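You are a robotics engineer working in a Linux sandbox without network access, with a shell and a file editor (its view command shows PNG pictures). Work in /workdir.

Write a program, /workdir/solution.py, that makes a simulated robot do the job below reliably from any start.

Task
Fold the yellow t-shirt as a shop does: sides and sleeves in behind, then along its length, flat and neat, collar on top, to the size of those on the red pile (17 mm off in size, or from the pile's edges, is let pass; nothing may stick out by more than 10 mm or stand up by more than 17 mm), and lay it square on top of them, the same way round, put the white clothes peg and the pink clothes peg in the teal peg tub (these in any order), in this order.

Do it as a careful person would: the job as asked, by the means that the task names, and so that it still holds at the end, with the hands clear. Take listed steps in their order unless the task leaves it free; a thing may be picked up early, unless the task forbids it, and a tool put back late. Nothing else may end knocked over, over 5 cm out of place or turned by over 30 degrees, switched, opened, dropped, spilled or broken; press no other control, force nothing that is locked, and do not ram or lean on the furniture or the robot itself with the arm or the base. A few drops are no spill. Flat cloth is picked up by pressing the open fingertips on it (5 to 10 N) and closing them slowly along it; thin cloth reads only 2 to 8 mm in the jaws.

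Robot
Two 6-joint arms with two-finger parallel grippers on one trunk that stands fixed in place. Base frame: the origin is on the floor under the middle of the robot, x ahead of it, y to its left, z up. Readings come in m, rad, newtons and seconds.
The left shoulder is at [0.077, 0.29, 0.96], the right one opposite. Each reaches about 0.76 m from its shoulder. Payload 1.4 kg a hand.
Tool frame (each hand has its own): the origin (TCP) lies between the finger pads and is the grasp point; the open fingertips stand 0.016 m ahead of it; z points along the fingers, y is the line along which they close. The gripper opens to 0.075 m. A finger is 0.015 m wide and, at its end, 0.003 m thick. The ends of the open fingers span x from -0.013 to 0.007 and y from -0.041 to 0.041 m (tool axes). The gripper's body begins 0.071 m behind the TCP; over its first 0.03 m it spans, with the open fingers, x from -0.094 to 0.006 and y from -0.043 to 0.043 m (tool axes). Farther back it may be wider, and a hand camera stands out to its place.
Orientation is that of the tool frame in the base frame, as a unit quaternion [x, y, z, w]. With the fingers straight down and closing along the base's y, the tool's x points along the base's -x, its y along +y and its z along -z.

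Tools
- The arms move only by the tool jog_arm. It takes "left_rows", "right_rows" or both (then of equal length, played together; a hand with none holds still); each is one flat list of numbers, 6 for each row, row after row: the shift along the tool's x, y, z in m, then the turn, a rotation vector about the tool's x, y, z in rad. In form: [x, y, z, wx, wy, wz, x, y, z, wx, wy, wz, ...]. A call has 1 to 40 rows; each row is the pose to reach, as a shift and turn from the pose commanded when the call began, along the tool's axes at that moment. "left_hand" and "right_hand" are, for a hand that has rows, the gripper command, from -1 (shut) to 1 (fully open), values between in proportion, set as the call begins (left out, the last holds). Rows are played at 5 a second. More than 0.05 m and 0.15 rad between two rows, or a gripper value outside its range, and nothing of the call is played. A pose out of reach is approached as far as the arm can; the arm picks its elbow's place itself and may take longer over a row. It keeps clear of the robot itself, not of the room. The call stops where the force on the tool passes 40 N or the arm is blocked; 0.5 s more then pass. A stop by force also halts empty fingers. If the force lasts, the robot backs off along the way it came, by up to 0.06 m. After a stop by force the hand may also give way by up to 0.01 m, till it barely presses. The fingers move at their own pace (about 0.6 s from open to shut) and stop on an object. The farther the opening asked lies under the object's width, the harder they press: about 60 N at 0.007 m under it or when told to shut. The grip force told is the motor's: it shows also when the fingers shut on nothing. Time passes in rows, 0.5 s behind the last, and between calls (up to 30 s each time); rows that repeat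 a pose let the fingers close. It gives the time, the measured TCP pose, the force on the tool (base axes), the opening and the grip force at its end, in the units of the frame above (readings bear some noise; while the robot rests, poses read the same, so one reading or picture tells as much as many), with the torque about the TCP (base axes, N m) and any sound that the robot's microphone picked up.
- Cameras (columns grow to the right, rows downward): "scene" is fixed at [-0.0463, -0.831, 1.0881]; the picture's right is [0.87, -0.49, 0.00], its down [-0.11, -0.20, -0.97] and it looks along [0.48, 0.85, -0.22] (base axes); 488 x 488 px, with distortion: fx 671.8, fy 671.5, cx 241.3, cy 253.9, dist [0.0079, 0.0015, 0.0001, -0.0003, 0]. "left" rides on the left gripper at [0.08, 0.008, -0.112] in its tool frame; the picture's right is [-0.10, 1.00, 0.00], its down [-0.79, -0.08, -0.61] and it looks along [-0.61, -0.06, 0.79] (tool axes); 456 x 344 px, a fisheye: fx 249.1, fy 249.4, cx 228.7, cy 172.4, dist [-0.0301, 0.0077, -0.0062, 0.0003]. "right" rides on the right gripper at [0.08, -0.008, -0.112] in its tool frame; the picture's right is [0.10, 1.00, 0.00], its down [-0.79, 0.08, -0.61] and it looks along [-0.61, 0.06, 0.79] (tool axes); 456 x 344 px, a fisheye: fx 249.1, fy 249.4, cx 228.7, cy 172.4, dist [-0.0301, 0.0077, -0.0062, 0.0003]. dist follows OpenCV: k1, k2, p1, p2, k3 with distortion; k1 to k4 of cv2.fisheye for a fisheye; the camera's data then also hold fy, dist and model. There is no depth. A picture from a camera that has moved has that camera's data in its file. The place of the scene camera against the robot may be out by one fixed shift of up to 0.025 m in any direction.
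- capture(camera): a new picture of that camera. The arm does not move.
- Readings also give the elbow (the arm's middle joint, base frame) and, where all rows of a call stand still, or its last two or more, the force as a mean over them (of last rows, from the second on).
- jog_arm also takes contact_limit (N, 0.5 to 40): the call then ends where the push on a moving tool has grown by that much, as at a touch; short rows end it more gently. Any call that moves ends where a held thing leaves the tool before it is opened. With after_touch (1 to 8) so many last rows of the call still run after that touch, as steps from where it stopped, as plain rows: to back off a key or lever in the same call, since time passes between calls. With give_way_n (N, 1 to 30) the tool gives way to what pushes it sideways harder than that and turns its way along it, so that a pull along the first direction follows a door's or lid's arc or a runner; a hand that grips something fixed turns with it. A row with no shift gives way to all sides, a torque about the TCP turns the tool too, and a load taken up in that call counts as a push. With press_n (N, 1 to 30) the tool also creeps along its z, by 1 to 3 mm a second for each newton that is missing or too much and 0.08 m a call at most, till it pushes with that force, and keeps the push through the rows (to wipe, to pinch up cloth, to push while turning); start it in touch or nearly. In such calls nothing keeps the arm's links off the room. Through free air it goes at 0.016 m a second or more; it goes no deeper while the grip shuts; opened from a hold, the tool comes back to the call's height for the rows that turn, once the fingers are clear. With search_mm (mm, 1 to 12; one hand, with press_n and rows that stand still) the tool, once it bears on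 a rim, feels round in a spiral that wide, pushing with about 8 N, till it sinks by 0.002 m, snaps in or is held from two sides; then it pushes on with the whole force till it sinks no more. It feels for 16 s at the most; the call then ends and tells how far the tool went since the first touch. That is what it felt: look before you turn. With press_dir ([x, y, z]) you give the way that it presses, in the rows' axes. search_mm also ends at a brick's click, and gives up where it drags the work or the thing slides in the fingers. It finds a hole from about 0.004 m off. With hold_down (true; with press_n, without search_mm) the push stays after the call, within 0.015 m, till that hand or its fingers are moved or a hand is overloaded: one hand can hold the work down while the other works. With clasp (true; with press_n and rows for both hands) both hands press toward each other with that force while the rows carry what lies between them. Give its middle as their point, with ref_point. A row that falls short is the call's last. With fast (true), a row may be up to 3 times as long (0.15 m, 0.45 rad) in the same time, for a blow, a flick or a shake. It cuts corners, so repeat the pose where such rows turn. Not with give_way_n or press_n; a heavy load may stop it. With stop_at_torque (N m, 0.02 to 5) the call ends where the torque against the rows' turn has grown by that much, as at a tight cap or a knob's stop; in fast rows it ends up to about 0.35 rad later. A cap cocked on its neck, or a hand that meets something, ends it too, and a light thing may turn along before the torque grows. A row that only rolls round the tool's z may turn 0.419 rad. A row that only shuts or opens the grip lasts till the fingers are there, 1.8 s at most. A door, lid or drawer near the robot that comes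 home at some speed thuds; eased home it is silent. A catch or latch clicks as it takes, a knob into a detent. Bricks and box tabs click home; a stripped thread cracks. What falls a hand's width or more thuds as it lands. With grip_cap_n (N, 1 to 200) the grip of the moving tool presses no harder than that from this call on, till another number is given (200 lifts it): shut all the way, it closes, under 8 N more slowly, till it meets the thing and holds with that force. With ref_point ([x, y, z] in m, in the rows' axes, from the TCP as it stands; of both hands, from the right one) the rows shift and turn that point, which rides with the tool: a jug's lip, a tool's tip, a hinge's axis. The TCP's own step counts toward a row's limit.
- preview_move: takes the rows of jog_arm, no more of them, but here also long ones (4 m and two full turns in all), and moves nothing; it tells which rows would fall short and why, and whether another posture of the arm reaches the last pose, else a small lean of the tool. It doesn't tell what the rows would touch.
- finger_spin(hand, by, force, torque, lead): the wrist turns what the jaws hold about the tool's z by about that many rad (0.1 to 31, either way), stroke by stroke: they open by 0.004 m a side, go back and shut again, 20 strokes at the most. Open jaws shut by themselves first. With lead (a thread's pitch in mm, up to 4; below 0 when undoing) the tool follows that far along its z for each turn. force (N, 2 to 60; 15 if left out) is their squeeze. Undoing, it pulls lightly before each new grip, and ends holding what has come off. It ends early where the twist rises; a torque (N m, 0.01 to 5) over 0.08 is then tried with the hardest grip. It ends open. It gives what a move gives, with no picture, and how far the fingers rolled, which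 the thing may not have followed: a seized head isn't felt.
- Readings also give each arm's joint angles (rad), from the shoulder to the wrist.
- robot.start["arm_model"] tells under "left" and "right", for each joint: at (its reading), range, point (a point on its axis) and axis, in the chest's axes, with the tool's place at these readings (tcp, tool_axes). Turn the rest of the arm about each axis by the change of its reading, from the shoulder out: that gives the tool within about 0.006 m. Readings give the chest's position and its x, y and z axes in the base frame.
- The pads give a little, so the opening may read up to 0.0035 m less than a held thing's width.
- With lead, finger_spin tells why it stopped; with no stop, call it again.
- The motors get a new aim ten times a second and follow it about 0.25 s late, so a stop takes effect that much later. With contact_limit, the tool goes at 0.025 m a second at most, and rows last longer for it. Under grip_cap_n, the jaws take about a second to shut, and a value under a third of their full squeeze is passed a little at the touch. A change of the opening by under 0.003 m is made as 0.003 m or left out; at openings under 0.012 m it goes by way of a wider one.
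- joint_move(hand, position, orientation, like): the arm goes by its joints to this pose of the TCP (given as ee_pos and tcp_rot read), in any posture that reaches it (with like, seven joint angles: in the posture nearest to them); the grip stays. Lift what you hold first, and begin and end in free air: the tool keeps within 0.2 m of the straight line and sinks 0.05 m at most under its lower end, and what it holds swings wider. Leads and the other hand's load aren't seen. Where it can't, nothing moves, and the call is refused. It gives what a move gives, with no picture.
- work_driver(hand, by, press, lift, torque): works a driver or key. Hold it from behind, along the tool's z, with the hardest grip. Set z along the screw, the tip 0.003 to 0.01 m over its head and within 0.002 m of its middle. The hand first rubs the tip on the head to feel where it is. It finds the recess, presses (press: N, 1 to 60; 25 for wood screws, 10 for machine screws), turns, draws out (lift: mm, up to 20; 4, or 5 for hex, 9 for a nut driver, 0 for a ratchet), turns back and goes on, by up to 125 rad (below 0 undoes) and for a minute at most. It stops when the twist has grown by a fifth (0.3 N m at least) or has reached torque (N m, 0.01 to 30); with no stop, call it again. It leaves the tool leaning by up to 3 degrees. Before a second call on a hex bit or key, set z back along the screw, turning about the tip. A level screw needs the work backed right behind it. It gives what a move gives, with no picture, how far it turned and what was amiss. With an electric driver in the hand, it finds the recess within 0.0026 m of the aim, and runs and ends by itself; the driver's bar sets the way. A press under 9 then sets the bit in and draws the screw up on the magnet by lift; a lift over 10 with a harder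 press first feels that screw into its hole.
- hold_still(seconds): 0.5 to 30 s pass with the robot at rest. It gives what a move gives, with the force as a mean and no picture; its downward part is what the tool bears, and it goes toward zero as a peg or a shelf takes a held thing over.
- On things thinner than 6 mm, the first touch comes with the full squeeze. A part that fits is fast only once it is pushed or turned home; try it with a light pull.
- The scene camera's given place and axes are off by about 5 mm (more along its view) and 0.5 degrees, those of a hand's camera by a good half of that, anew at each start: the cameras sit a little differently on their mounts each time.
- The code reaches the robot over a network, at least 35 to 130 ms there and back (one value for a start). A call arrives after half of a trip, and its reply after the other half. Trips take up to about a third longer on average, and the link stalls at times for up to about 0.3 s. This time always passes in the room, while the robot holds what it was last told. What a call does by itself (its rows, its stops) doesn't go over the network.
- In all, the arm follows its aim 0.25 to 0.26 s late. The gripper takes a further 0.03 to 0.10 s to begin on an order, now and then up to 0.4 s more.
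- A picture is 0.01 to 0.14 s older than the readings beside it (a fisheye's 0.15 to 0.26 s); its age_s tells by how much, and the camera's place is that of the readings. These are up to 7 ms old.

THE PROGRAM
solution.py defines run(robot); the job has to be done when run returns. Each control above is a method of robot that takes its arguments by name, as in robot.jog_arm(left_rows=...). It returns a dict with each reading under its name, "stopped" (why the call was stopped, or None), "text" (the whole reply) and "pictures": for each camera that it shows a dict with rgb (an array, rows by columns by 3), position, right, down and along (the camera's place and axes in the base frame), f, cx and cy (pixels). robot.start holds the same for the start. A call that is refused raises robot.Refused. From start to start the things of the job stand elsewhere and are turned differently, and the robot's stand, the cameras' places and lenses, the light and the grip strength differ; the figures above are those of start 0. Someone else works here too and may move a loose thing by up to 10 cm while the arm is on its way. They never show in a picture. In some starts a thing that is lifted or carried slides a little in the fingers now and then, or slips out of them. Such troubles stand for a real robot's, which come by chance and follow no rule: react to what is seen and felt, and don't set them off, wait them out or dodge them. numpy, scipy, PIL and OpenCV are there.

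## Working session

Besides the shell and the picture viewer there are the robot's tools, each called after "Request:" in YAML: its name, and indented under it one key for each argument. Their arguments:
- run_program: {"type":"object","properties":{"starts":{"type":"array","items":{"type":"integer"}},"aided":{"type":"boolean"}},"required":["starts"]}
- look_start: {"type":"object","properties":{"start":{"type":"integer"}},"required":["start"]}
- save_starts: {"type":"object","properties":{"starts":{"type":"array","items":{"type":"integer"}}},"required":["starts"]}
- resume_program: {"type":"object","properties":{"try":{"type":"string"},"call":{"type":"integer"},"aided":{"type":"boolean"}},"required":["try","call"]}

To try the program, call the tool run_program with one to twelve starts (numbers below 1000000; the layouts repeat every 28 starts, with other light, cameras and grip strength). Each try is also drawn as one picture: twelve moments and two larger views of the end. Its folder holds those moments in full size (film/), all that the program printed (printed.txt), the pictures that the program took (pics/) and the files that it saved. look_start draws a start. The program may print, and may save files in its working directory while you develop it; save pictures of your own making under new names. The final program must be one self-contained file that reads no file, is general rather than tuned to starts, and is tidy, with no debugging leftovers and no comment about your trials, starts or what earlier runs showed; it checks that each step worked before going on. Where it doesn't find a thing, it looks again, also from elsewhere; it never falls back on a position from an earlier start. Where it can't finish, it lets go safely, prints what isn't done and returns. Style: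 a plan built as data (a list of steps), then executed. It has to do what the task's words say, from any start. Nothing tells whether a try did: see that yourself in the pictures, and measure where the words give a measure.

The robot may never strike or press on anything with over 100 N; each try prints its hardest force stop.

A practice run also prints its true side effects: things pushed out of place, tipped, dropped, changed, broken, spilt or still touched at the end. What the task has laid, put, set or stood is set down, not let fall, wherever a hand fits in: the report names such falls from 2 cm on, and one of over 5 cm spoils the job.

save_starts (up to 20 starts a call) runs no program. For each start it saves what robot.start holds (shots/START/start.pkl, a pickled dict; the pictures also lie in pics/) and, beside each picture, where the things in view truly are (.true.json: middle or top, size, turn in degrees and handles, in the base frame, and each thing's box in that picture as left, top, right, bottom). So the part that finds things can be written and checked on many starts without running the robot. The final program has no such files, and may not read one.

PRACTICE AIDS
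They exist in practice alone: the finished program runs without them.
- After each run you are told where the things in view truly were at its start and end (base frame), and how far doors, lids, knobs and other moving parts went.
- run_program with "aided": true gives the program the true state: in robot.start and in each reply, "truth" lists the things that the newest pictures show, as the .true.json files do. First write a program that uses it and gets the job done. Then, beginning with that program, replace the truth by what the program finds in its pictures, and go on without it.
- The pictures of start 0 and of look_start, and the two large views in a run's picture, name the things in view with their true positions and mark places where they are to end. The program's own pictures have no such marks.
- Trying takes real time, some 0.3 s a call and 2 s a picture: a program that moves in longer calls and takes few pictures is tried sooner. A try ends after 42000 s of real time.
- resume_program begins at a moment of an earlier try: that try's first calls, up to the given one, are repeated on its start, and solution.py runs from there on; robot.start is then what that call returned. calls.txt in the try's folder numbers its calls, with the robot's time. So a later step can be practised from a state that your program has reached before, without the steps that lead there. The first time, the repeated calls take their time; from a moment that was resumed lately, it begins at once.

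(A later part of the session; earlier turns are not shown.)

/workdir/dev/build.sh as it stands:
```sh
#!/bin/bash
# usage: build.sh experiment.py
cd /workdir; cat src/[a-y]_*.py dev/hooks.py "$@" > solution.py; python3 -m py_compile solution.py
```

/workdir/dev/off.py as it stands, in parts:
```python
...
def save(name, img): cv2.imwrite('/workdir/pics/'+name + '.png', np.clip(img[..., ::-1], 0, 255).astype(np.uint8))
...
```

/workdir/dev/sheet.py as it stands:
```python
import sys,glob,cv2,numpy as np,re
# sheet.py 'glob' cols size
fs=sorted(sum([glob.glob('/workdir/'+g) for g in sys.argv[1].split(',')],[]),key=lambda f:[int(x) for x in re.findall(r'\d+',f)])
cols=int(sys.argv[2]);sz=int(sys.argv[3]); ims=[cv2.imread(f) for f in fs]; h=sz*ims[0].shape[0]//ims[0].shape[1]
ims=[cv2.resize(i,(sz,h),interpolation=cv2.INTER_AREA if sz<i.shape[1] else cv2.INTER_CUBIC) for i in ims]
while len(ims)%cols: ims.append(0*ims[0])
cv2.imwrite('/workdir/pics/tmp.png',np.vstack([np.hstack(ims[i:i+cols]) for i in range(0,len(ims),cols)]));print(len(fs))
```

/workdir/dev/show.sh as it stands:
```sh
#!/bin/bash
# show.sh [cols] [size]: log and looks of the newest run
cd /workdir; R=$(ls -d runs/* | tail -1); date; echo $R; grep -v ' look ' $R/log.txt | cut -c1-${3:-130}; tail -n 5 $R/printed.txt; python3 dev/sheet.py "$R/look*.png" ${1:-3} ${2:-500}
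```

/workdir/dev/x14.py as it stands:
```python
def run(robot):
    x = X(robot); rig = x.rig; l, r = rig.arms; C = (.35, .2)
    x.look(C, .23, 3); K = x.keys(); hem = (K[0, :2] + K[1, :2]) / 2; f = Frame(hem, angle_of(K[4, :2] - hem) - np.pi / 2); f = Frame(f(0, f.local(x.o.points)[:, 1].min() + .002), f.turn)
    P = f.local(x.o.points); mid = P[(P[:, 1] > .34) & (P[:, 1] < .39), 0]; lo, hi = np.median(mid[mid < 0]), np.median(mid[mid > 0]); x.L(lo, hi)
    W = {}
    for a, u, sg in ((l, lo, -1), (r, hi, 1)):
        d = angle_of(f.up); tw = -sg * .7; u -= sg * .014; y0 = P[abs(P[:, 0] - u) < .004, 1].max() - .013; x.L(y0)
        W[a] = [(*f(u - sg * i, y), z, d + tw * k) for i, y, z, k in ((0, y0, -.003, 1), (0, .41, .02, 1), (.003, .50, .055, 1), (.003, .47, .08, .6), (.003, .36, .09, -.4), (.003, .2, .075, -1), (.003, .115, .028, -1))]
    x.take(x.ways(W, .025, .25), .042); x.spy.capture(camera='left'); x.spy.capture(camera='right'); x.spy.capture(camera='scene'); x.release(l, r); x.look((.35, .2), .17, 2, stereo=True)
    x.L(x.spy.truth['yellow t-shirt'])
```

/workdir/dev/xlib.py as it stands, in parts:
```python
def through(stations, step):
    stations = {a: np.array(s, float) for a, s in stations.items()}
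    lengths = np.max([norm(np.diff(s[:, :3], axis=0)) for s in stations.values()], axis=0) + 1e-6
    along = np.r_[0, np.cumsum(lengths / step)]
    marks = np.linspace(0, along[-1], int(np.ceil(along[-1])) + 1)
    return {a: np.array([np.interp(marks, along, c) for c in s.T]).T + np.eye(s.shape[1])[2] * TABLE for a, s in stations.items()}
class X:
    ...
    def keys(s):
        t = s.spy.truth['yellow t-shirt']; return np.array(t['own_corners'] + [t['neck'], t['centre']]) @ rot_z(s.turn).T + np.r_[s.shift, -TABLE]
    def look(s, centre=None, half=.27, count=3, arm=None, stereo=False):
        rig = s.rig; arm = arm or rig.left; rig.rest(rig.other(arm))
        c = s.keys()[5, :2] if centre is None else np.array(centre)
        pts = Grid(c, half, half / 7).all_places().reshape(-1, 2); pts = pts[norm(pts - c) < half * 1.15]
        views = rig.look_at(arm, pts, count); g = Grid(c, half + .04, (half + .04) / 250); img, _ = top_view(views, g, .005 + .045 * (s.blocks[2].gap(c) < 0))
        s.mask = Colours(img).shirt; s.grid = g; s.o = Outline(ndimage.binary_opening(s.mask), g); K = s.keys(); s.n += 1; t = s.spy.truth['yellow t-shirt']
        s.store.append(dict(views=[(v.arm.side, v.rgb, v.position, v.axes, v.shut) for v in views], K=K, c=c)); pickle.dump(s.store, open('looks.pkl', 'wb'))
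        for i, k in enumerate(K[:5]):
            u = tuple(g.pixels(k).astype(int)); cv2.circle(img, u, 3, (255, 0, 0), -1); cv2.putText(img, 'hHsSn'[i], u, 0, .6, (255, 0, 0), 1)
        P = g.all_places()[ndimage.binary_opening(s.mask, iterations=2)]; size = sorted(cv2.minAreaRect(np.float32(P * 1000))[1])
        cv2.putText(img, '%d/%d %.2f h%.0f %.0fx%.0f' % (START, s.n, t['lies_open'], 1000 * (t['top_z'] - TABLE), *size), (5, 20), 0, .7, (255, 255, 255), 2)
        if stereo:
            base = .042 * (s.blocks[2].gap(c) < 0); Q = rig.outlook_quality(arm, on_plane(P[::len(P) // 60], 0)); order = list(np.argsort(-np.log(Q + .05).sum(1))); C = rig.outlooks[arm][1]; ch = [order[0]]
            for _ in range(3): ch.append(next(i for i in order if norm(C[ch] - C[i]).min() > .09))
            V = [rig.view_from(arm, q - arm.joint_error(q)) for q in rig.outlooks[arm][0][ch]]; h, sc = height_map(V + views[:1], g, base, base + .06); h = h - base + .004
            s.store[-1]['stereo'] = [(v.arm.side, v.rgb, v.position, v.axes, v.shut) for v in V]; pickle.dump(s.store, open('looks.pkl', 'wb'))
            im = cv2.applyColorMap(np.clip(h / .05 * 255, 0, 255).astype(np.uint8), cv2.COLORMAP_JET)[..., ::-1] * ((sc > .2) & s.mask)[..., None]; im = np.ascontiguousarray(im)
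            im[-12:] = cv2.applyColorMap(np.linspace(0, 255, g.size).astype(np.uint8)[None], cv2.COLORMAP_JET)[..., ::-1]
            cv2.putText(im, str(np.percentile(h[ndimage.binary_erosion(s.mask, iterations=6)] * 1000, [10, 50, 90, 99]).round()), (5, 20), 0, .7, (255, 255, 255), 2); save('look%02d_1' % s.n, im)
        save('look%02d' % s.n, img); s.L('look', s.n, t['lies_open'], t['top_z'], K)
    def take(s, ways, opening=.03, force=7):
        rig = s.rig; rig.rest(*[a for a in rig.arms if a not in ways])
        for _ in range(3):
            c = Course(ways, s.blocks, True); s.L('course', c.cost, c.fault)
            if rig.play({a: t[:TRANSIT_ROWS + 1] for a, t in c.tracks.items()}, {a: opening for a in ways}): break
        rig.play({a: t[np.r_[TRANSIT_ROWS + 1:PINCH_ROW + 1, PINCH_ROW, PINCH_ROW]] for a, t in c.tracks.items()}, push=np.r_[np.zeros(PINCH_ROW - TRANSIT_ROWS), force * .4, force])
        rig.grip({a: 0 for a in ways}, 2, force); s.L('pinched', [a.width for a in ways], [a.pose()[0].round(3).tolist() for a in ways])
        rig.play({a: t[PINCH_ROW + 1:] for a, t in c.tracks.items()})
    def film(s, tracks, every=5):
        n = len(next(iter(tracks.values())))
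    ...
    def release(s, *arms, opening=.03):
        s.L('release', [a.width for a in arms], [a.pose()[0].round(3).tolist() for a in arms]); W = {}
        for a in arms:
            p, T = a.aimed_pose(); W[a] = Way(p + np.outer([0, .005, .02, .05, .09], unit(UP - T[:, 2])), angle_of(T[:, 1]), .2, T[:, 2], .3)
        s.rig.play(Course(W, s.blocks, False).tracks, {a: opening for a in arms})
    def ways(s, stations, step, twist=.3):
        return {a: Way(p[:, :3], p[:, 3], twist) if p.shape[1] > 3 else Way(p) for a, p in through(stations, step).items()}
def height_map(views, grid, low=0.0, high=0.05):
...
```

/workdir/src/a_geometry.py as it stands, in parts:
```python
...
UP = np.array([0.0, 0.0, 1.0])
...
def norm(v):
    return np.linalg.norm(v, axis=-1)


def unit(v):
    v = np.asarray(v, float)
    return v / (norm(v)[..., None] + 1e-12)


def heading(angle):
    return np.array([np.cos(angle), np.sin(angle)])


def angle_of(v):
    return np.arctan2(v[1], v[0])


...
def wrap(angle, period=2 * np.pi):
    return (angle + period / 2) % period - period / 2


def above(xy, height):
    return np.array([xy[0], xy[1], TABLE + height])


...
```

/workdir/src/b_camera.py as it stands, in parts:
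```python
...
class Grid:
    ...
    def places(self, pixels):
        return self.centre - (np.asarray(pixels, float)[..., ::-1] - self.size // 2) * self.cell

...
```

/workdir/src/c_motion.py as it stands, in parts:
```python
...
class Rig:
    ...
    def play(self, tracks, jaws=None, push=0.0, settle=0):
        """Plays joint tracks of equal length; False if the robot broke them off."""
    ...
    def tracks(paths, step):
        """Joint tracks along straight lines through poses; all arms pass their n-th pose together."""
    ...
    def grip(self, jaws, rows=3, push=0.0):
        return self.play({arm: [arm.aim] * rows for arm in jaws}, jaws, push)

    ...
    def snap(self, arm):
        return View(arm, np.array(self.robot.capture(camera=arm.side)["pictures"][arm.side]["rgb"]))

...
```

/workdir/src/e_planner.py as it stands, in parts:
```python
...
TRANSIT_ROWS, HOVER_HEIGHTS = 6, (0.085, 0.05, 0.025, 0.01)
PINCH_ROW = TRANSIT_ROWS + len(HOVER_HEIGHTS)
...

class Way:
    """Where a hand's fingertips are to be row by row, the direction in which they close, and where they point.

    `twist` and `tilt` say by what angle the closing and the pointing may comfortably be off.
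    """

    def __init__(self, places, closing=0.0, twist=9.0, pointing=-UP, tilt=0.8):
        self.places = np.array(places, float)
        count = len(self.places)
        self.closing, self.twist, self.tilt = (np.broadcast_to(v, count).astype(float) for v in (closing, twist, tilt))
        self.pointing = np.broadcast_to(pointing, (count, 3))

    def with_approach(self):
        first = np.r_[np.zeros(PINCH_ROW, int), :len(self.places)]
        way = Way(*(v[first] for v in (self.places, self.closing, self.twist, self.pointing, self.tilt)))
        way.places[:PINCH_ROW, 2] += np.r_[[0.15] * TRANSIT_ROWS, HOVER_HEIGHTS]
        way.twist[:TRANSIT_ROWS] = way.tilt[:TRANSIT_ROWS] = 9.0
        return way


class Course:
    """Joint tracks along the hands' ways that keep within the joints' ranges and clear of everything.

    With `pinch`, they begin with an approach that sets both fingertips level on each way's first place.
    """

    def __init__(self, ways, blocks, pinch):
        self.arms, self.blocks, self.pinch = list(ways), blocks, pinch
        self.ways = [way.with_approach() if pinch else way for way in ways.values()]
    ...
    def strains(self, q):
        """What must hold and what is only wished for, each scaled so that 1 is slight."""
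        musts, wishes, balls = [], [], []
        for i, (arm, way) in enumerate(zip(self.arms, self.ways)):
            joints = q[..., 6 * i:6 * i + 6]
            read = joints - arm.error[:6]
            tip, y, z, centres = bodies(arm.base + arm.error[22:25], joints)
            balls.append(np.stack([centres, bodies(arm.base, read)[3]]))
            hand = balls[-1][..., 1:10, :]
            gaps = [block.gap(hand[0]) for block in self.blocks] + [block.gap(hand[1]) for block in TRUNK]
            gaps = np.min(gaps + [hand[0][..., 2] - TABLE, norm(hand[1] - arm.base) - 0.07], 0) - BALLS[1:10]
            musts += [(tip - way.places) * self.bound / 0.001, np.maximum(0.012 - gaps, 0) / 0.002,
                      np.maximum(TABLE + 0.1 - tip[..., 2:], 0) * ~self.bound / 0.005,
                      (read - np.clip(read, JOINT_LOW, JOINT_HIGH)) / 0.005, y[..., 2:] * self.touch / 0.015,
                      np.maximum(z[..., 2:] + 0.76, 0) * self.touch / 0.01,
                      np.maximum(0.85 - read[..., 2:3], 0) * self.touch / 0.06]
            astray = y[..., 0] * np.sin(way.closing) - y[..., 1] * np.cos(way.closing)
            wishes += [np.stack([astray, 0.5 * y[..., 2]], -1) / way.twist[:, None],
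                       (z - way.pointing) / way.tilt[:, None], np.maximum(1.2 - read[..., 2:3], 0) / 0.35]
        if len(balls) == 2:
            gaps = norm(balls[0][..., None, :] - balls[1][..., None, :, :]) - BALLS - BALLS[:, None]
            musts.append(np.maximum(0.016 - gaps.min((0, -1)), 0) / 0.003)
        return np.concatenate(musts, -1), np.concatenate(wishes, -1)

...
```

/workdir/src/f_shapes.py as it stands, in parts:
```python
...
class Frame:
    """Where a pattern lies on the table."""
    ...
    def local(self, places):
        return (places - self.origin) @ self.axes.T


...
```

View /workdir/pics/tmp.png

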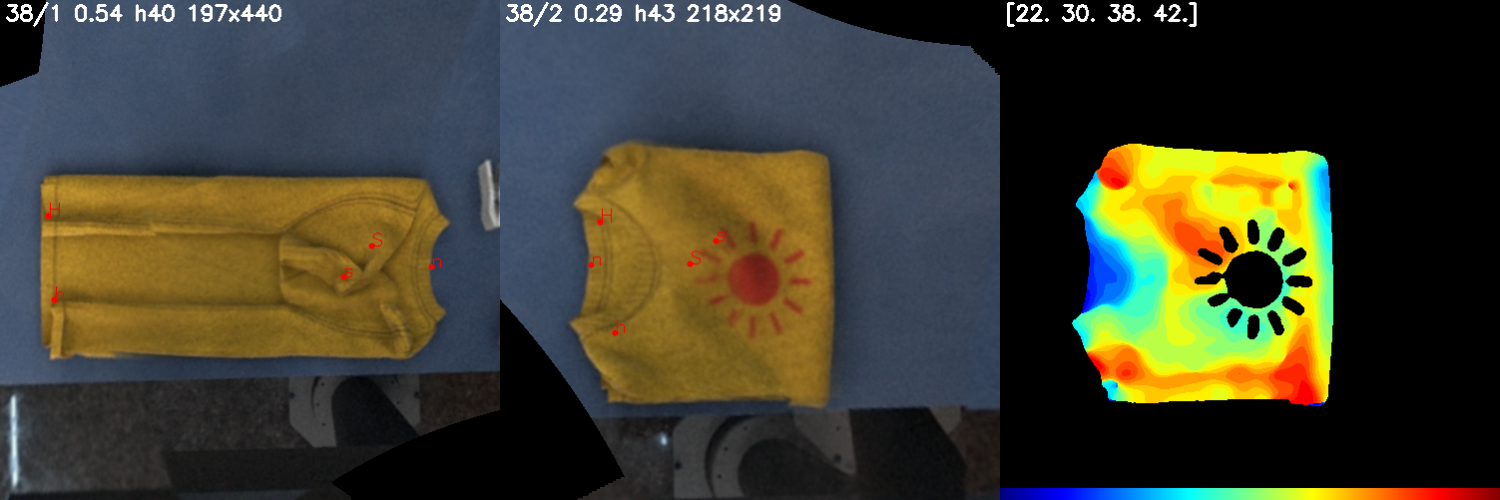

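```bash
cd /workdir; cat >> dev/xlib.py <<'EOF'
def packet(x):
    K = x.keys(); P = x.o.points; c = x.o.centre; a = angle_of(K[4, :2] - c) - np.pi / 2; N = np.arctan2(*x.o.normals.T[::-1])
    for _ in range(4): d = wrap(N - a, np.pi / 2); a += np.median(d[abs(d) < .3])
    f = Frame(c, a); Q = f.local(P); m = abs(Q[:, 1]) < .06; lo, hi = np.median(Q[m & (Q[:, 0] < 0), 0]), np.median(Q[m & (Q[:, 0] > 0), 0]); y0 = np.median(Q[(abs(Q[:, 0]) < .06) & (Q[:, 1] < 0), 1])
    x.L('packet', hi - lo, Q[:, 1].max() - y0, a); return Frame(f((lo + hi) / 2, y0), a), (hi - lo) / 2
def pile_of(x): return Frame(x.sv.places['pile'], np.radians(x.spy.truth['folded red t-shirt']['yaw']) + x.turn)
EOF
sed -i 's/arm=None, stereo=False):/arm=None, stereo=False, z=.005):/; s/top_view(views, g, .005 + .045/top_view(views, g, z + .042/' dev/xlib.py
cat > dev/x15.py <<'EOF'
def run(robot):
    x = X(robot); rig = x.rig; l, r = rig.arms
    x.look(None, .16, 1, z=.022); f, w = packet(x); p = f(w - .012, .1); a = f.turn
    x.take(x.ways({l: [(*p, -.003, a), (*p, .02, a), (*(p + [.05, -.03]), .03, a - .4), (*(p + [.07, -.1]), .03, a - .9), (*(p + [.06, -.17]), .03, a - 1.3), (*(p + [.06, -.19]), .01, a - 1.3)]}, .02, .15), .05); x.release(l, opening=.04)
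    x.look(None, .16, 1, z=.022, stereo=True); f, w = packet(x); pile = pile_of(x); w -= .012
    m0, a0, a1 = f(0, .165), f.turn, pile.turn
    S = [(m0, -.003, a0), (m0, .02, a0), (f(0, .12), .12, a0), (f(0, .06), .2, a0), (f(0, .06), .25, a0), (pile(0, -.13), .25, a1), (pile(0, -.12), .21, a1), (pile(0, -.03), .15, a1), (pile(0, .045), .08, a1), (pile(0, .06), .052, a1)]
    x.take(x.ways({a: [(*Frame(p, t)(u, 0), h, t) for p, h, t in S] for a, u in ((l, -w), (r, w))}, .022, .25), .05); x.spy.capture(camera='scene'); x.release(l, r, opening=.04); x.look(pile.origin, .17, 2, arm=r, stereo=True, z=.015)
    x.L(x.spy.truth['yellow t-shirt'])
EOF
bash dev/build.sh dev/xlib.py dev/x15.py
```

```text
(no output)
```

Request:
resume_program:
  try: "runs/022_start38"
  call: 351
  aided: true

```text
start 38: the program ran to its end; ended at 529 s after 42 calls; force stops 0; side effects: none; picture: runs/023_start38/film.png
truly, at the start (base frame, m): yellow t-shirt middle [0.532, 0.137, 0.766], its own corners (two of the hem, then the upper outer ends) [[0.55, 0.131, 0.741], [0.514, 0.187, 0.741], [0.491, 0.223, 0.745], [0.6, 0.065, 0.741]], the middle of its top edge [0.528, 0.252, 0.741], 24% lying open; white clothes peg middle [0.404, -0.076, 0.748], turned 179.0 degrees; teal peg tub top [0.277, -0.319, 0.744], turned -89.0 degrees; pink clothes peg middle [0.276, -0.098, 0.748], turned -15.0 degrees; teal peg tub middle [0.277, -0.319, 0.76], turned -89.0 degrees; folded red t-shirt middle [0.52, -0.238, 0.771], turned -77.0 degrees; folded red t-shirt middle [0.519, -0.229, 0.75], turned -80.0 degrees
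truly, at the end (base frame, m): yellow t-shirt middle [0.514, -0.253, 0.795], its own corners (two of the hem, then the upper outer ends) [[0.587, -0.18, 0.789], [0.613, -0.285, 0.791], [0.515, -0.285, 0.801], [0.543, -0.254, 0.788]], the middle of its top edge [0.61, -0.237, 0.789], 28% lying open; white clothes peg middle [0.404, -0.076, 0.748], turned 179.0 degrees; teal peg tub top [0.277, -0.319, 0.744], turned -89.0 degrees; pink clothes peg middle [0.276, -0.098, 0.748], turned -15.0 degrees; folded red t-shirt middle [0.52, -0.238, 0.771], turned -77.0 degrees; folded red t-shirt middle [0.519, -0.229, 0.75], turned -80.0 degrees; teal peg tub middle [0.277, -0.319, 0.76], turned -89.0 degrees
truly, parts that move: top dark chest of drawers dark drawer slides from 0 (shut) to 313 (open) mm: 0 at the start, 0 to 0 on the way, 0 at the end
```

```bash
cd /workdir && cp runs/023_start38/pics/*scene.png runs/023_start38/look09.png; cp $(ls runs/023_start38/film/* | tail -1) runs/023_start38/look10.png; bash dev/show.sh 4 450 200
```

```text
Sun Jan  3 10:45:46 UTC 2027
runs/023_start38
[4|470|c7] packet 0.2011 0.2112 -0.0093
[4|470|c7] course 9.503 0.1126
[35|476|c10] pinched [0.0053] [[0.402, 0.23, 0.738]]
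[87|479|c11] release [0.005] [[0.478, 0.042, 0.752]]
[121|491|c22] packet 0.2078 0.2064 -1.1964
[121|491|c22] course 91.6731 0.0287
[162|502|c25] pinched [0.0056, 0.005] [[0.484, 0.221, 0.738], [0.541, 0.067, 0.74]]
[286|512|c28] release [0.0053, 0.0047] [[0.55, -0.13, 0.798], [0.599, -0.288, 0.794]]
[315|529|c42] {'name': 'yellow t-shirt', 'centre': [0.514, -0.253, 0.795], 'corners': [[0.465, -0.378, 0.786], [0.631, -0.308, 0.816], [0.567, -0.121, 0.783], [0.392, -0.189, 0.803]], 'top_z': 0.834, 
7
```

View /workdir/pics/tmp.png

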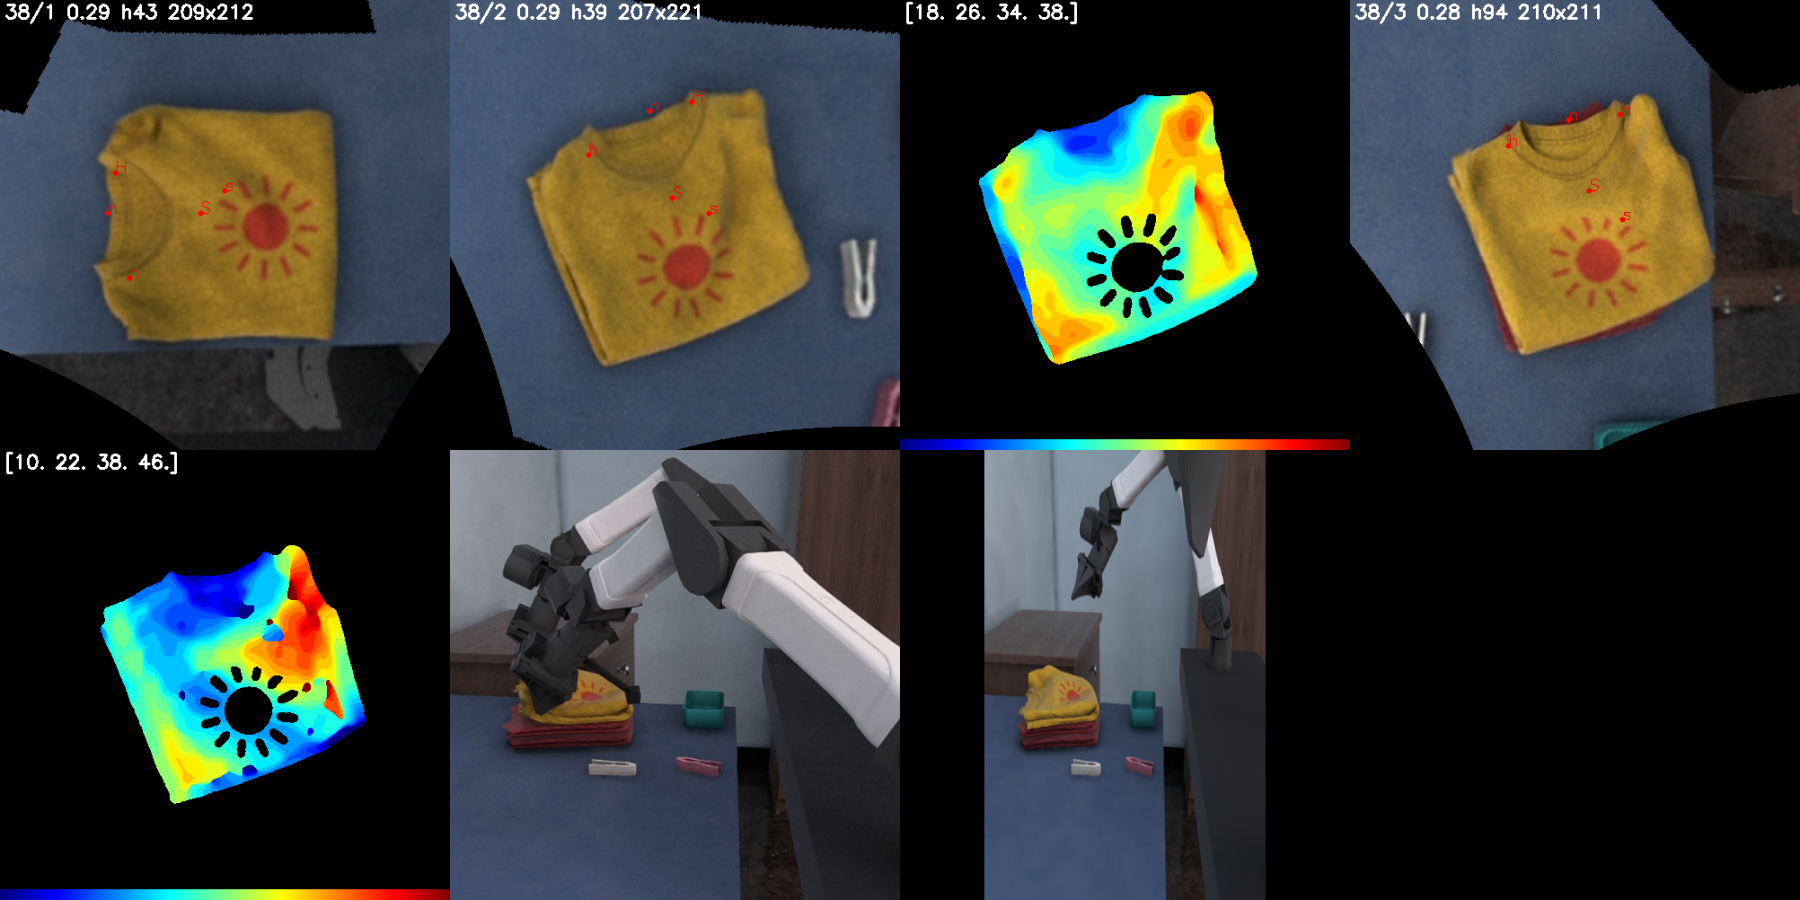

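```bash
cd /workdir; python3 - <<'EOF'
s=open('src/e_planner.py').read()
a=s.index("class Way:"); b=s.index("class Course:")
s=s[:a]+'''class Way:
    """Where a hand's fingertips are to be row by row, the direction in which they close, and their lean that way.

    `twist` and `tilt` say by what angle the closing and the pointing may comfortably be off.
    """

    def __init__(self, places, closing=0.0, twist=9.0, lean=0.0, tilt=0.8):
        self.places = np.array(places, float)
        self.closing, self.twist, self.lean, self.tilt = (np.broadcast_to(v, len(self.places)).astype(float)
                                                          for v in (closing, twist, lean, tilt))
        self.pointing = np.c_[(heading(self.closing) * np.sin(self.lean)).T, -np.cos(self.lean)]

    def with_approach(self):
        first = np.r_[np.zeros(PINCH_ROW, int), :len(self.places)]
        way = Way(*(v[first] for v in (self.places, self.closing, self.twist, self.lean, self.tilt)))
        way.places[:PINCH_ROW, 2] += np.r_[[0.15] * TRANSIT_ROWS, HOVER_HEIGHTS]
        way.twist[:TRANSIT_ROWS] = way.tilt[:TRANSIT_ROWS] = 9.0
        return way


'''+s[b:]
s=s.replace("np.stack([astray, 0.5 * y[..., 2]], -1)","np.stack([astray, 0.7 * (y * way.pointing).sum(-1)], -1)")
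open('src/e_planner.py','w').write(s)
s=open('dev/xlib.py').read()
s=s.replace("def take(s, ways, opening=.03, force=7):","def take(s, ways, opening=.03, force=7, shift=False):")
s=s.replace("        rig.grip({a: 0 for a in ways}, 2, force); s.L(","        rig.play({a: t[[PINCH_ROW + shift] * 2] for a, t in c.tracks.items()}, {a: 0 for a in ways}, force); s.L(")
s=s.replace("Way(p + np.outer([0, .005, .02, .05, .09], unit(UP - T[:, 2])), angle_of(T[:, 1]), .2, T[:, 2], .3)","Way(p + np.outer([0, .005, .02, .04, .05], -T[:, 2]) + np.outer([0, 0, .002, .015, .05], UP), angle_of(T[:, 1]), .2, np.arcsin(T[2, 1]))")
s=s.replace("Way(p[:, :3], p[:, 3], twist) if","Way(p[:, :3], p[:, 3], twist, p[:, 4] if p.shape[1] > 4 else 0) if")
s=s.replace("lengths = np.max([norm(np.diff(s[:, :3], axis=0)) for","lengths = np.max([norm(np.diff(s * [1, 1, 1, .06, .08][:s.shape[1]], axis=0)) for")
open('dev/xlib.py','w').write(s)
EOF
cat > dev/x16.py <<'EOF'
def run(robot):
    x = X(robot); rig = x.rig; l, r = rig.arms
    x.look(None, .16, 1, z=.02); f, w = packet(x); p = f(w - .003, .1); q = f(w - .016, .1); a = f.turn + np.pi
    x.take(x.ways({l: [(*p, -.003, a, 0), (*q, -.003, a, 0), (*q, .015, a, 0), (*(p + [.05, -.03]), .025, a - .4, .3), (*(p + [.07, -.1]), .025, a - .9, .6), (*(p + [.06, -.17]), .025, a - 1.3, .8), (*(p + [.06, -.19]), .012, a - 1.3, .9)]}, .015, .15), .036, shift=True); x.release(l, opening=.02)
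    x.look(None, .16, 1, z=.02, stereo=True); f, w = packet(x); pile = pile_of(x)
    m0, a0, a1 = f(0, .16), f.turn, pile.turn
    S = [(m0, -.003, a0, .003, 0), (m0, -.003, a0, .018, 0), (m0, .02, a0, .02, 0), (f(0, .12), .12, a0, .02, .2), (f(0, .06), .2, a0, .018, .4), (f(0, .06), .25, a0, .018, .4), (pile(0, -.13), .25, a1, .018, .4), (pile(0, -.12), .21, a1, .018, .5), (pile(0, -.04), .15, a1, .018, .7), (pile(0, .035), .08, a1, .018, .9), (pile(0, .048), .055, a1, .018, 1.)]
    x.take(x.ways({a: [(*Frame(p, t)(u * (w - i), 0), h, t + np.pi * (u > 0), k) for p, h, t, i, k in S] for a, u in ((l, -1), (r, 1))}, .018, .2), .036, shift=True); x.spy.capture(camera='scene'); x.release(l, r, opening=.02); x.look(pile.origin, .17, 2, arm=r, stereo=True, z=.015)
    x.L(x.spy.truth['yellow t-shirt']['top_z']); x.spy.hold_still(seconds=10); x.spy.capture(camera='scene'); x.L(x.spy.truth['yellow t-shirt']['top_z'])
    f, w = packet(x)
    for d in ((-.07, .025), (-.075, .1), (-.07, .165), (0, .11), (.07, .165), (.075, .1), (.07, .025)):
        W = Course({r: Way([above(f(d), .052)] * 2 + [above(f(d), .085), above(f(d), .11)], f.turn + 1.57, 1, tilt=.3)}, x.blocks, True)
        t = W.tracks[r]; k = 2 if d == (-.07, .025) else 7; rig.play({r: t[np.r_[k:PINCH_ROW + 2, PINCH_ROW + 1, PINCH_ROW + 1:len(t)]]}, {r: .03}, push=np.r_[np.zeros(PINCH_ROW + 1 - k), 5, 10, 10, 0, 0])
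        x.spy.capture(camera='right'); x.L(d, x.spy.truth['yellow t-shirt']['top_z'])
    x.look(pile.origin, .17, 2, arm=r, stereo=True, z=.015)
EOF
bash dev/build.sh dev/xlib.py dev/x16.py
```

```text
(no output)
```

Request:
resume_program:
  try: "runs/022_start38"
  call: 351
  aided: true

```text
start 38: the program ran to its end; ended at 579 s after 70 calls; force stops 0; side effects: none; picture: runs/024_start38/film.png
truly, at the start (base frame, m): yellow t-shirt middle [0.532, 0.137, 0.766], its own corners (two of the hem, then the upper outer ends) [[0.55, 0.131, 0.741], [0.514, 0.187, 0.741], [0.491, 0.223, 0.745], [0.6, 0.065, 0.741]], the middle of its top edge [0.528, 0.252, 0.741], 24% lying open; white clothes peg middle [0.404, -0.076, 0.748], turned 179.0 degrees; teal peg tub top [0.277, -0.319, 0.744], turned -89.0 degrees; pink clothes peg middle [0.276, -0.098, 0.748], turned -15.0 degrees; teal peg tub middle [0.277, -0.319, 0.76], turned -89.0 degrees; folded red t-shirt middle [0.52, -0.238, 0.771], turned -77.0 degrees; folded red t-shirt middle [0.519, -0.229, 0.75], turned -80.0 degrees
truly, at the end (base frame, m): yellow t-shirt middle [0.502, -0.278, 0.784], its own corners (two of the hem, then the upper outer ends) [[0.336, -0.182, 0.742], [0.521, -0.116, 0.762], [0.483, -0.343, 0.741], [0.481, -0.206, 0.787]], the middle of its top edge [0.614, -0.285, 0.792], 36% lying open; white clothes peg middle [0.404, -0.076, 0.748], turned 179.0 degrees; teal peg tub top [0.277, -0.319, 0.744], turned -89.0 degrees; pink clothes peg middle [0.276, -0.098, 0.748], turned -15.0 degrees; folded red t-shirt middle [0.52, -0.238, 0.771], turned -77.0 degrees; folded red t-shirt middle [0.519, -0.229, 0.75], turned -80.0 degrees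; brass oil cup middle [0.32, 0.675, 0.758], turned 180.0 degrees
truly, parts that move: top dark chest of drawers dark drawer slides from 0 (shut) to 313 (open) mm: 0 at the start, 0 to 0 on the way, 0 at the end
```

```bash
cd /workdir && sed -i 's|date; echo $R;|date; echo $R; for f in $R/pics/*scene.png; do [ -f $f ] \&\& cp $f $R/look99_$(basename $f); done;|' dev/show.sh; bash dev/show.sh 5 390 200
```

```text
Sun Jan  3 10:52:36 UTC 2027
runs/024_start38
[4|470|c7] packet 0.2028 0.2124 -0.0012
[4|470|c7] course 34.1925 0.0871
[23|475|c10] pinched [0.0031] [[0.409, 0.23, 0.739]]
[62|480|c11] release [0.0031] [[0.488, 0.04, 0.754]]
[86|494|c22] packet 0.228 0.2768 -1.4282
[86|494|c22] course 59.859 0.0396
[116|504|c25] pinched [0.0028, 0.0053] [[0.41, 0.299, 0.736], [0.441, 0.094, 0.743]]
[227|517|c28] release [0.0028, 0.0034] [[0.539, -0.119, 0.794], [0.591, -0.307, 0.798]]
[257|533|c42] 0.83
[263|548|c44] 0.83
[263|548|c44] packet 0.214 0.2678 -1.6058
[269|551|c46] (-0.07, 0.025) 0.83
[278|554|c48] (-0.075, 0.1) 0.83
[289|556|c50] (-0.07, 0.165) 0.83
[303|559|c52] (0, 0.11) 0.829
[319|561|c54] (0.07, 0.165) 0.827
[331|564|c56] (0.075, 0.1) 0.827
[332|566|c58] (0.07, 0.025) 0.827
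9
```

View /workdir/pics/tmp.png

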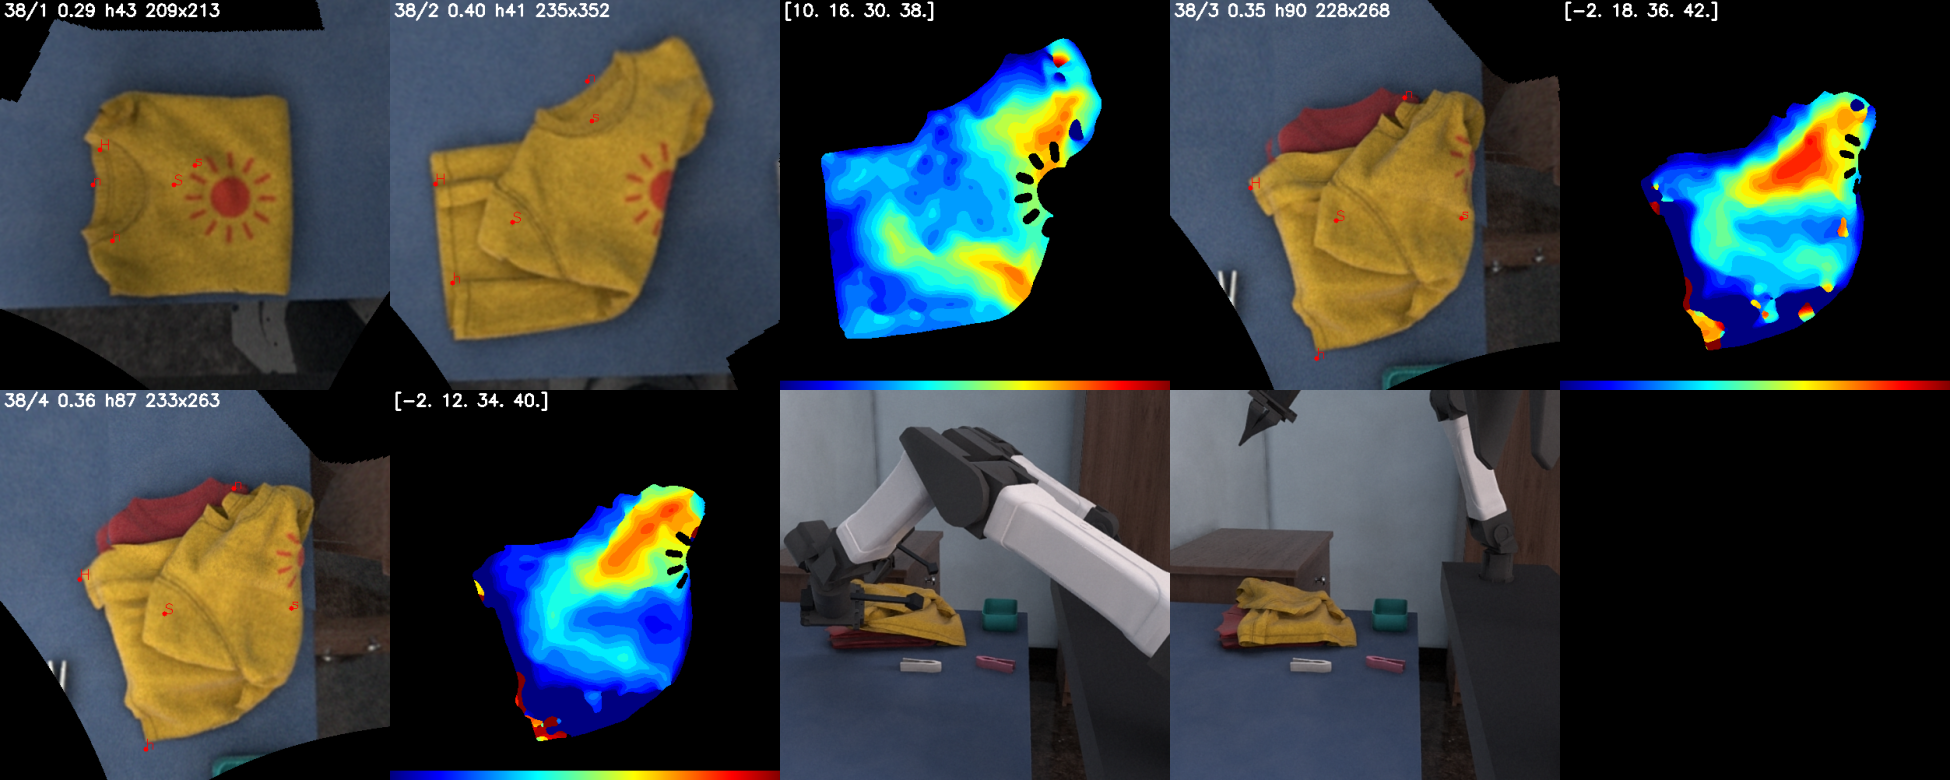

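```bash
cd /workdir; python3 - <<'EOF'
s=open('dev/xlib.py').read()
s=s.replace("force=7, shift=False):","force=7, shift=False, need=0):")
s=s.replace("        rig.play({a: t[PINCH_ROW + 1:] for a, t in c.tracks.items()})\n","""        if need:
            for a in ways: s.n += 1; save('look%02d' % s.n, cv2.resize(rig.snap(a).rgb[40:240, 128:328], (500, 500), interpolation=cv2.INTER_CUBIC))
        if min(a.width for a in ways) < need: s.release(*ways); return False
        rig.play({a: t[PINCH_ROW + 1:] for a, t in c.tracks.items()}); return True
""")
open('dev/xlib.py','w').write(s)
EOF
cat > dev/x16.py <<'EOF'
def run(robot):
    x = X(robot); rig = x.rig; l, r = rig.arms
    x.look(None, .16, 1, z=.02); f, w = packet(x); a = f.turn + np.pi
    for d in (.007, .014):
        p = f(w - d, .1); q = f(w - d - .012, .1)
        if x.take(x.ways({l: [(*p, -.003, a, 0), (*q, -.003, a, 0), (*q, .015, a, 0), (*(p + [.05, -.03]), .025, a - .4, .3), (*(p + [.07, -.1]), .025, a - .9, .6), (*(p + [.06, -.17]), .025, a - 1.3, .8), (*(p + [.06, -.19]), .012, a - 1.3, .9)]}, .015, .15), .046, shift=True, need=.0042): break
    else: return
    x.release(l, opening=.02)
    x.look(None, .16, 1, z=.02, stereo=True); f, w = packet(x); pile = pile_of(x)
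    m0, a0, a1 = f(0, .16), f.turn, pile.turn
    for d in (.007, .014):
        S = [(m0, -.003, a0, .0, 0), (m0, -.003, a0, .014, 0), (m0, .02, a0, .018, 0), (f(0, .12), .12, a0, .018, .2), (f(0, .06), .2, a0, .016, .4), (f(0, .06), .25, a0, .016, .4), (pile(0, -.13), .25, a1, .016, .4), (pile(0, -.12), .21, a1, .016, .5), (pile(0, -.04), .15, a1, .016, .7), (pile(0, .035), .08, a1, .016, .9), (pile(0, .048), .055, a1, .016, 1.)]
        if x.take(x.ways({a: [(*Frame(p, t)(u * (w - i - d), 0), h, t + np.pi * (u > 0), k) for p, h, t, i, k in S] for a, u in ((l, -1), (r, 1))}, .018, .2), .046, shift=True, need=.0042): break
    else: return
    x.spy.capture(camera='scene'); x.release(l, r, opening=.02); x.look(pile.origin, .17, 2, arm=r, stereo=True, z=.015); x.spy.capture(camera='scene')
EOF
bash dev/build.sh dev/xlib.py dev/x16.py
```

```text
(no output)
```

Request:
resume_program:
  try: "runs/022_start38"
  call: 351
  aided: true

```text
start 38: the program ran to its end; ended at 485 s after 17 calls; force stops 0; side effects: none; picture: runs/025_start38/film.png
truly, at the start (base frame, m): yellow t-shirt middle [0.532, 0.137, 0.766], its own corners (two of the hem, then the upper outer ends) [[0.55, 0.131, 0.741], [0.514, 0.187, 0.741], [0.491, 0.223, 0.745], [0.6, 0.065, 0.741]], the middle of its top edge [0.528, 0.252, 0.741], 24% lying open; white clothes peg middle [0.404, -0.076, 0.748], turned 179.0 degrees; teal peg tub top [0.277, -0.319, 0.744], turned -89.0 degrees; pink clothes peg middle [0.276, -0.098, 0.748], turned -15.0 degrees; teal peg tub middle [0.277, -0.319, 0.76], turned -89.0 degrees; folded red t-shirt middle [0.52, -0.238, 0.771], turned -77.0 degrees; folded red t-shirt middle [0.519, -0.229, 0.75], turned -80.0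 degrees
truly, at the end (base frame, m): yellow t-shirt middle [0.332, 0.216, 0.753], its own corners (two of the hem, then the upper outer ends) [[0.286, 0.304, 0.746], [0.381, 0.312, 0.75], [0.358, 0.214, 0.756], [0.343, 0.24, 0.745]], the middle of its top edge [0.347, 0.319, 0.748], 28% lying open; white clothes peg middle [0.404, -0.076, 0.748], turned 179.0 degrees; pink clothes peg middle [0.276, -0.098, 0.748], turned -15.0 degrees; teal peg tub middle [0.277, -0.319, 0.76], turned -89.0 degrees
```

```bash
cd /workdir && bash dev/show.sh 5 390 200
```

```text
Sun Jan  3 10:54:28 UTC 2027
runs/025_start38
[3|470|c7] packet 0.2025 0.2119 -0.0138
[3|470|c7] course 33.2397 0.0902
[23|476|c10] pinched [0.004] [[0.406, 0.23, 0.739]]
[24|476|c11] release [0.004] [[0.406, 0.23, 0.739]]
[34|478|c12] course 27.9636 0.0709
[55|483|c15] pinched [0.004] [[0.398, 0.23, 0.74]]
[56|483|c16] release [0.004] [[0.398, 0.23, 0.74]]
3
```

View /workdir/pics/tmp.png

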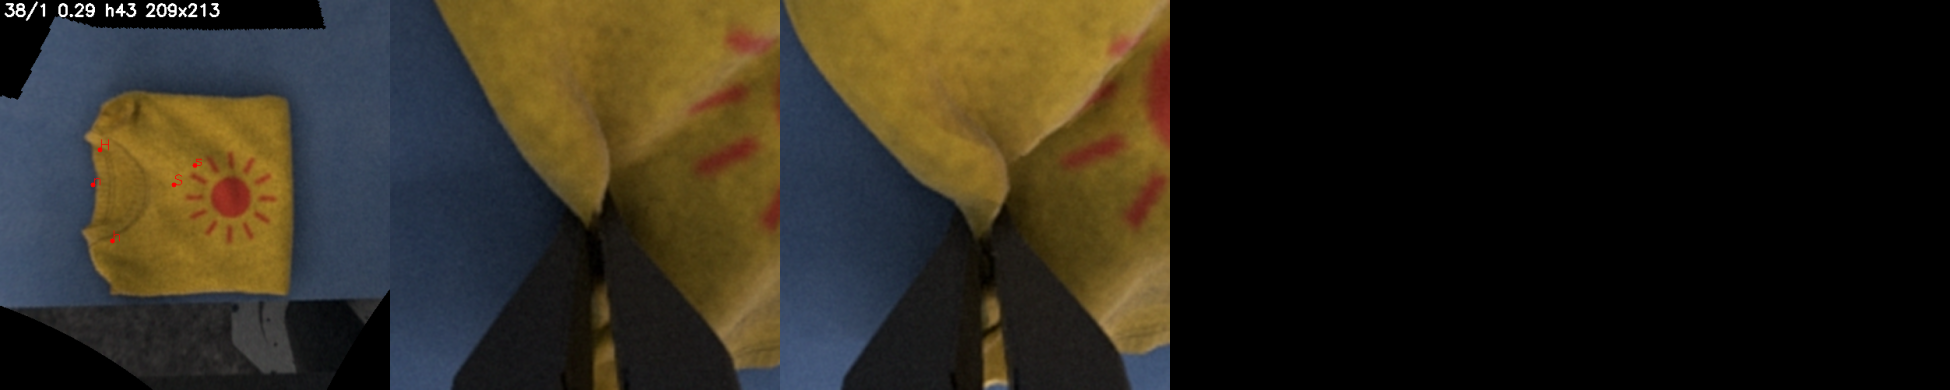

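```bash
cd /workdir && sed -i 's/for d in (.007, .014)/for d in (.012, .018)/g; s/, .046, shift=True, need=.0042/, .05, need=.0037/g' dev/x16.py && bash dev/build.sh dev/xlib.py dev/x16.py
```

```text
(no output)
```

Request:
resume_program:
  try: "runs/022_start38"
  call: 351
  aided: true

```text
start 38: the program ran to its end; ended at 540 s after 46 calls; force stops 0; side effects: none; picture: runs/026_start38/film.png
truly, at the start (base frame, m): yellow t-shirt middle [0.532, 0.137, 0.766], its own corners (two of the hem, then the upper outer ends) [[0.55, 0.131, 0.741], [0.514, 0.187, 0.741], [0.491, 0.223, 0.745], [0.6, 0.065, 0.741]], the middle of its top edge [0.528, 0.252, 0.741], 24% lying open; white clothes peg middle [0.404, -0.076, 0.748], turned 179.0 degrees; teal peg tub top [0.277, -0.319, 0.744], turned -89.0 degrees; pink clothes peg middle [0.276, -0.098, 0.748], turned -15.0 degrees; teal peg tub middle [0.277, -0.319, 0.76], turned -89.0 degrees; folded red t-shirt middle [0.52, -0.238, 0.771], turned -77.0 degrees; folded red t-shirt middle [0.519, -0.229, 0.75], turned -80.0 degrees
truly, at the end (base frame, m): yellow t-shirt middle [0.475, -0.245, 0.792], its own corners (two of the hem, then the upper outer ends) [[0.547, -0.165, 0.783], [0.382, -0.207, 0.742], [0.494, -0.307, 0.783], [0.486, -0.223, 0.782]], the middle of its top edge [0.597, -0.244, 0.783], 31% lying open; white clothes peg middle [0.404, -0.076, 0.748], turned 179.0 degrees; teal peg tub top [0.277, -0.319, 0.744], turned -89.0 degrees; pink clothes peg middle [0.276, -0.098, 0.748], turned -15.0 degrees; folded red t-shirt middle [0.52, -0.238, 0.771], turned -77.0 degrees; folded red t-shirt middle [0.519, -0.229, 0.75], turned -80.0 degrees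; teal peg tub middle [0.277, -0.319, 0.76], turned -89.0 degrees
truly, parts that move: top dark chest of drawers dark drawer slides from 0 (shut) to 313 (open) mm: 0 at the start, 0 to 0 on the way, 0 at the end
```

```bash
cd /workdir && bash dev/show.sh 5 390 200
```

```text
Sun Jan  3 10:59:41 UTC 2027
runs/026_start38
[3|470|c7] packet 0.2028 0.2123 -0.0137
[3|470|c7] course 32.2814 0.09
[26|476|c10] pinched [0.005] [[0.404, 0.23, 0.739]]
[67|480|c12] release [0.0043] [[0.478, 0.039, 0.755]]
[93|496|c23] packet 0.2064 0.2083 -1.3992
[93|496|c23] course 61.8481 0.03
[127|507|c26] pinched [0.0059, 0.0062] [[0.516, 0.213, 0.737], [0.544, 0.048, 0.74]]
[243|519|c31] release [0.0056, 0.0053] [[0.542, -0.142, 0.796], [0.585, -0.286, 0.796]]
10
```

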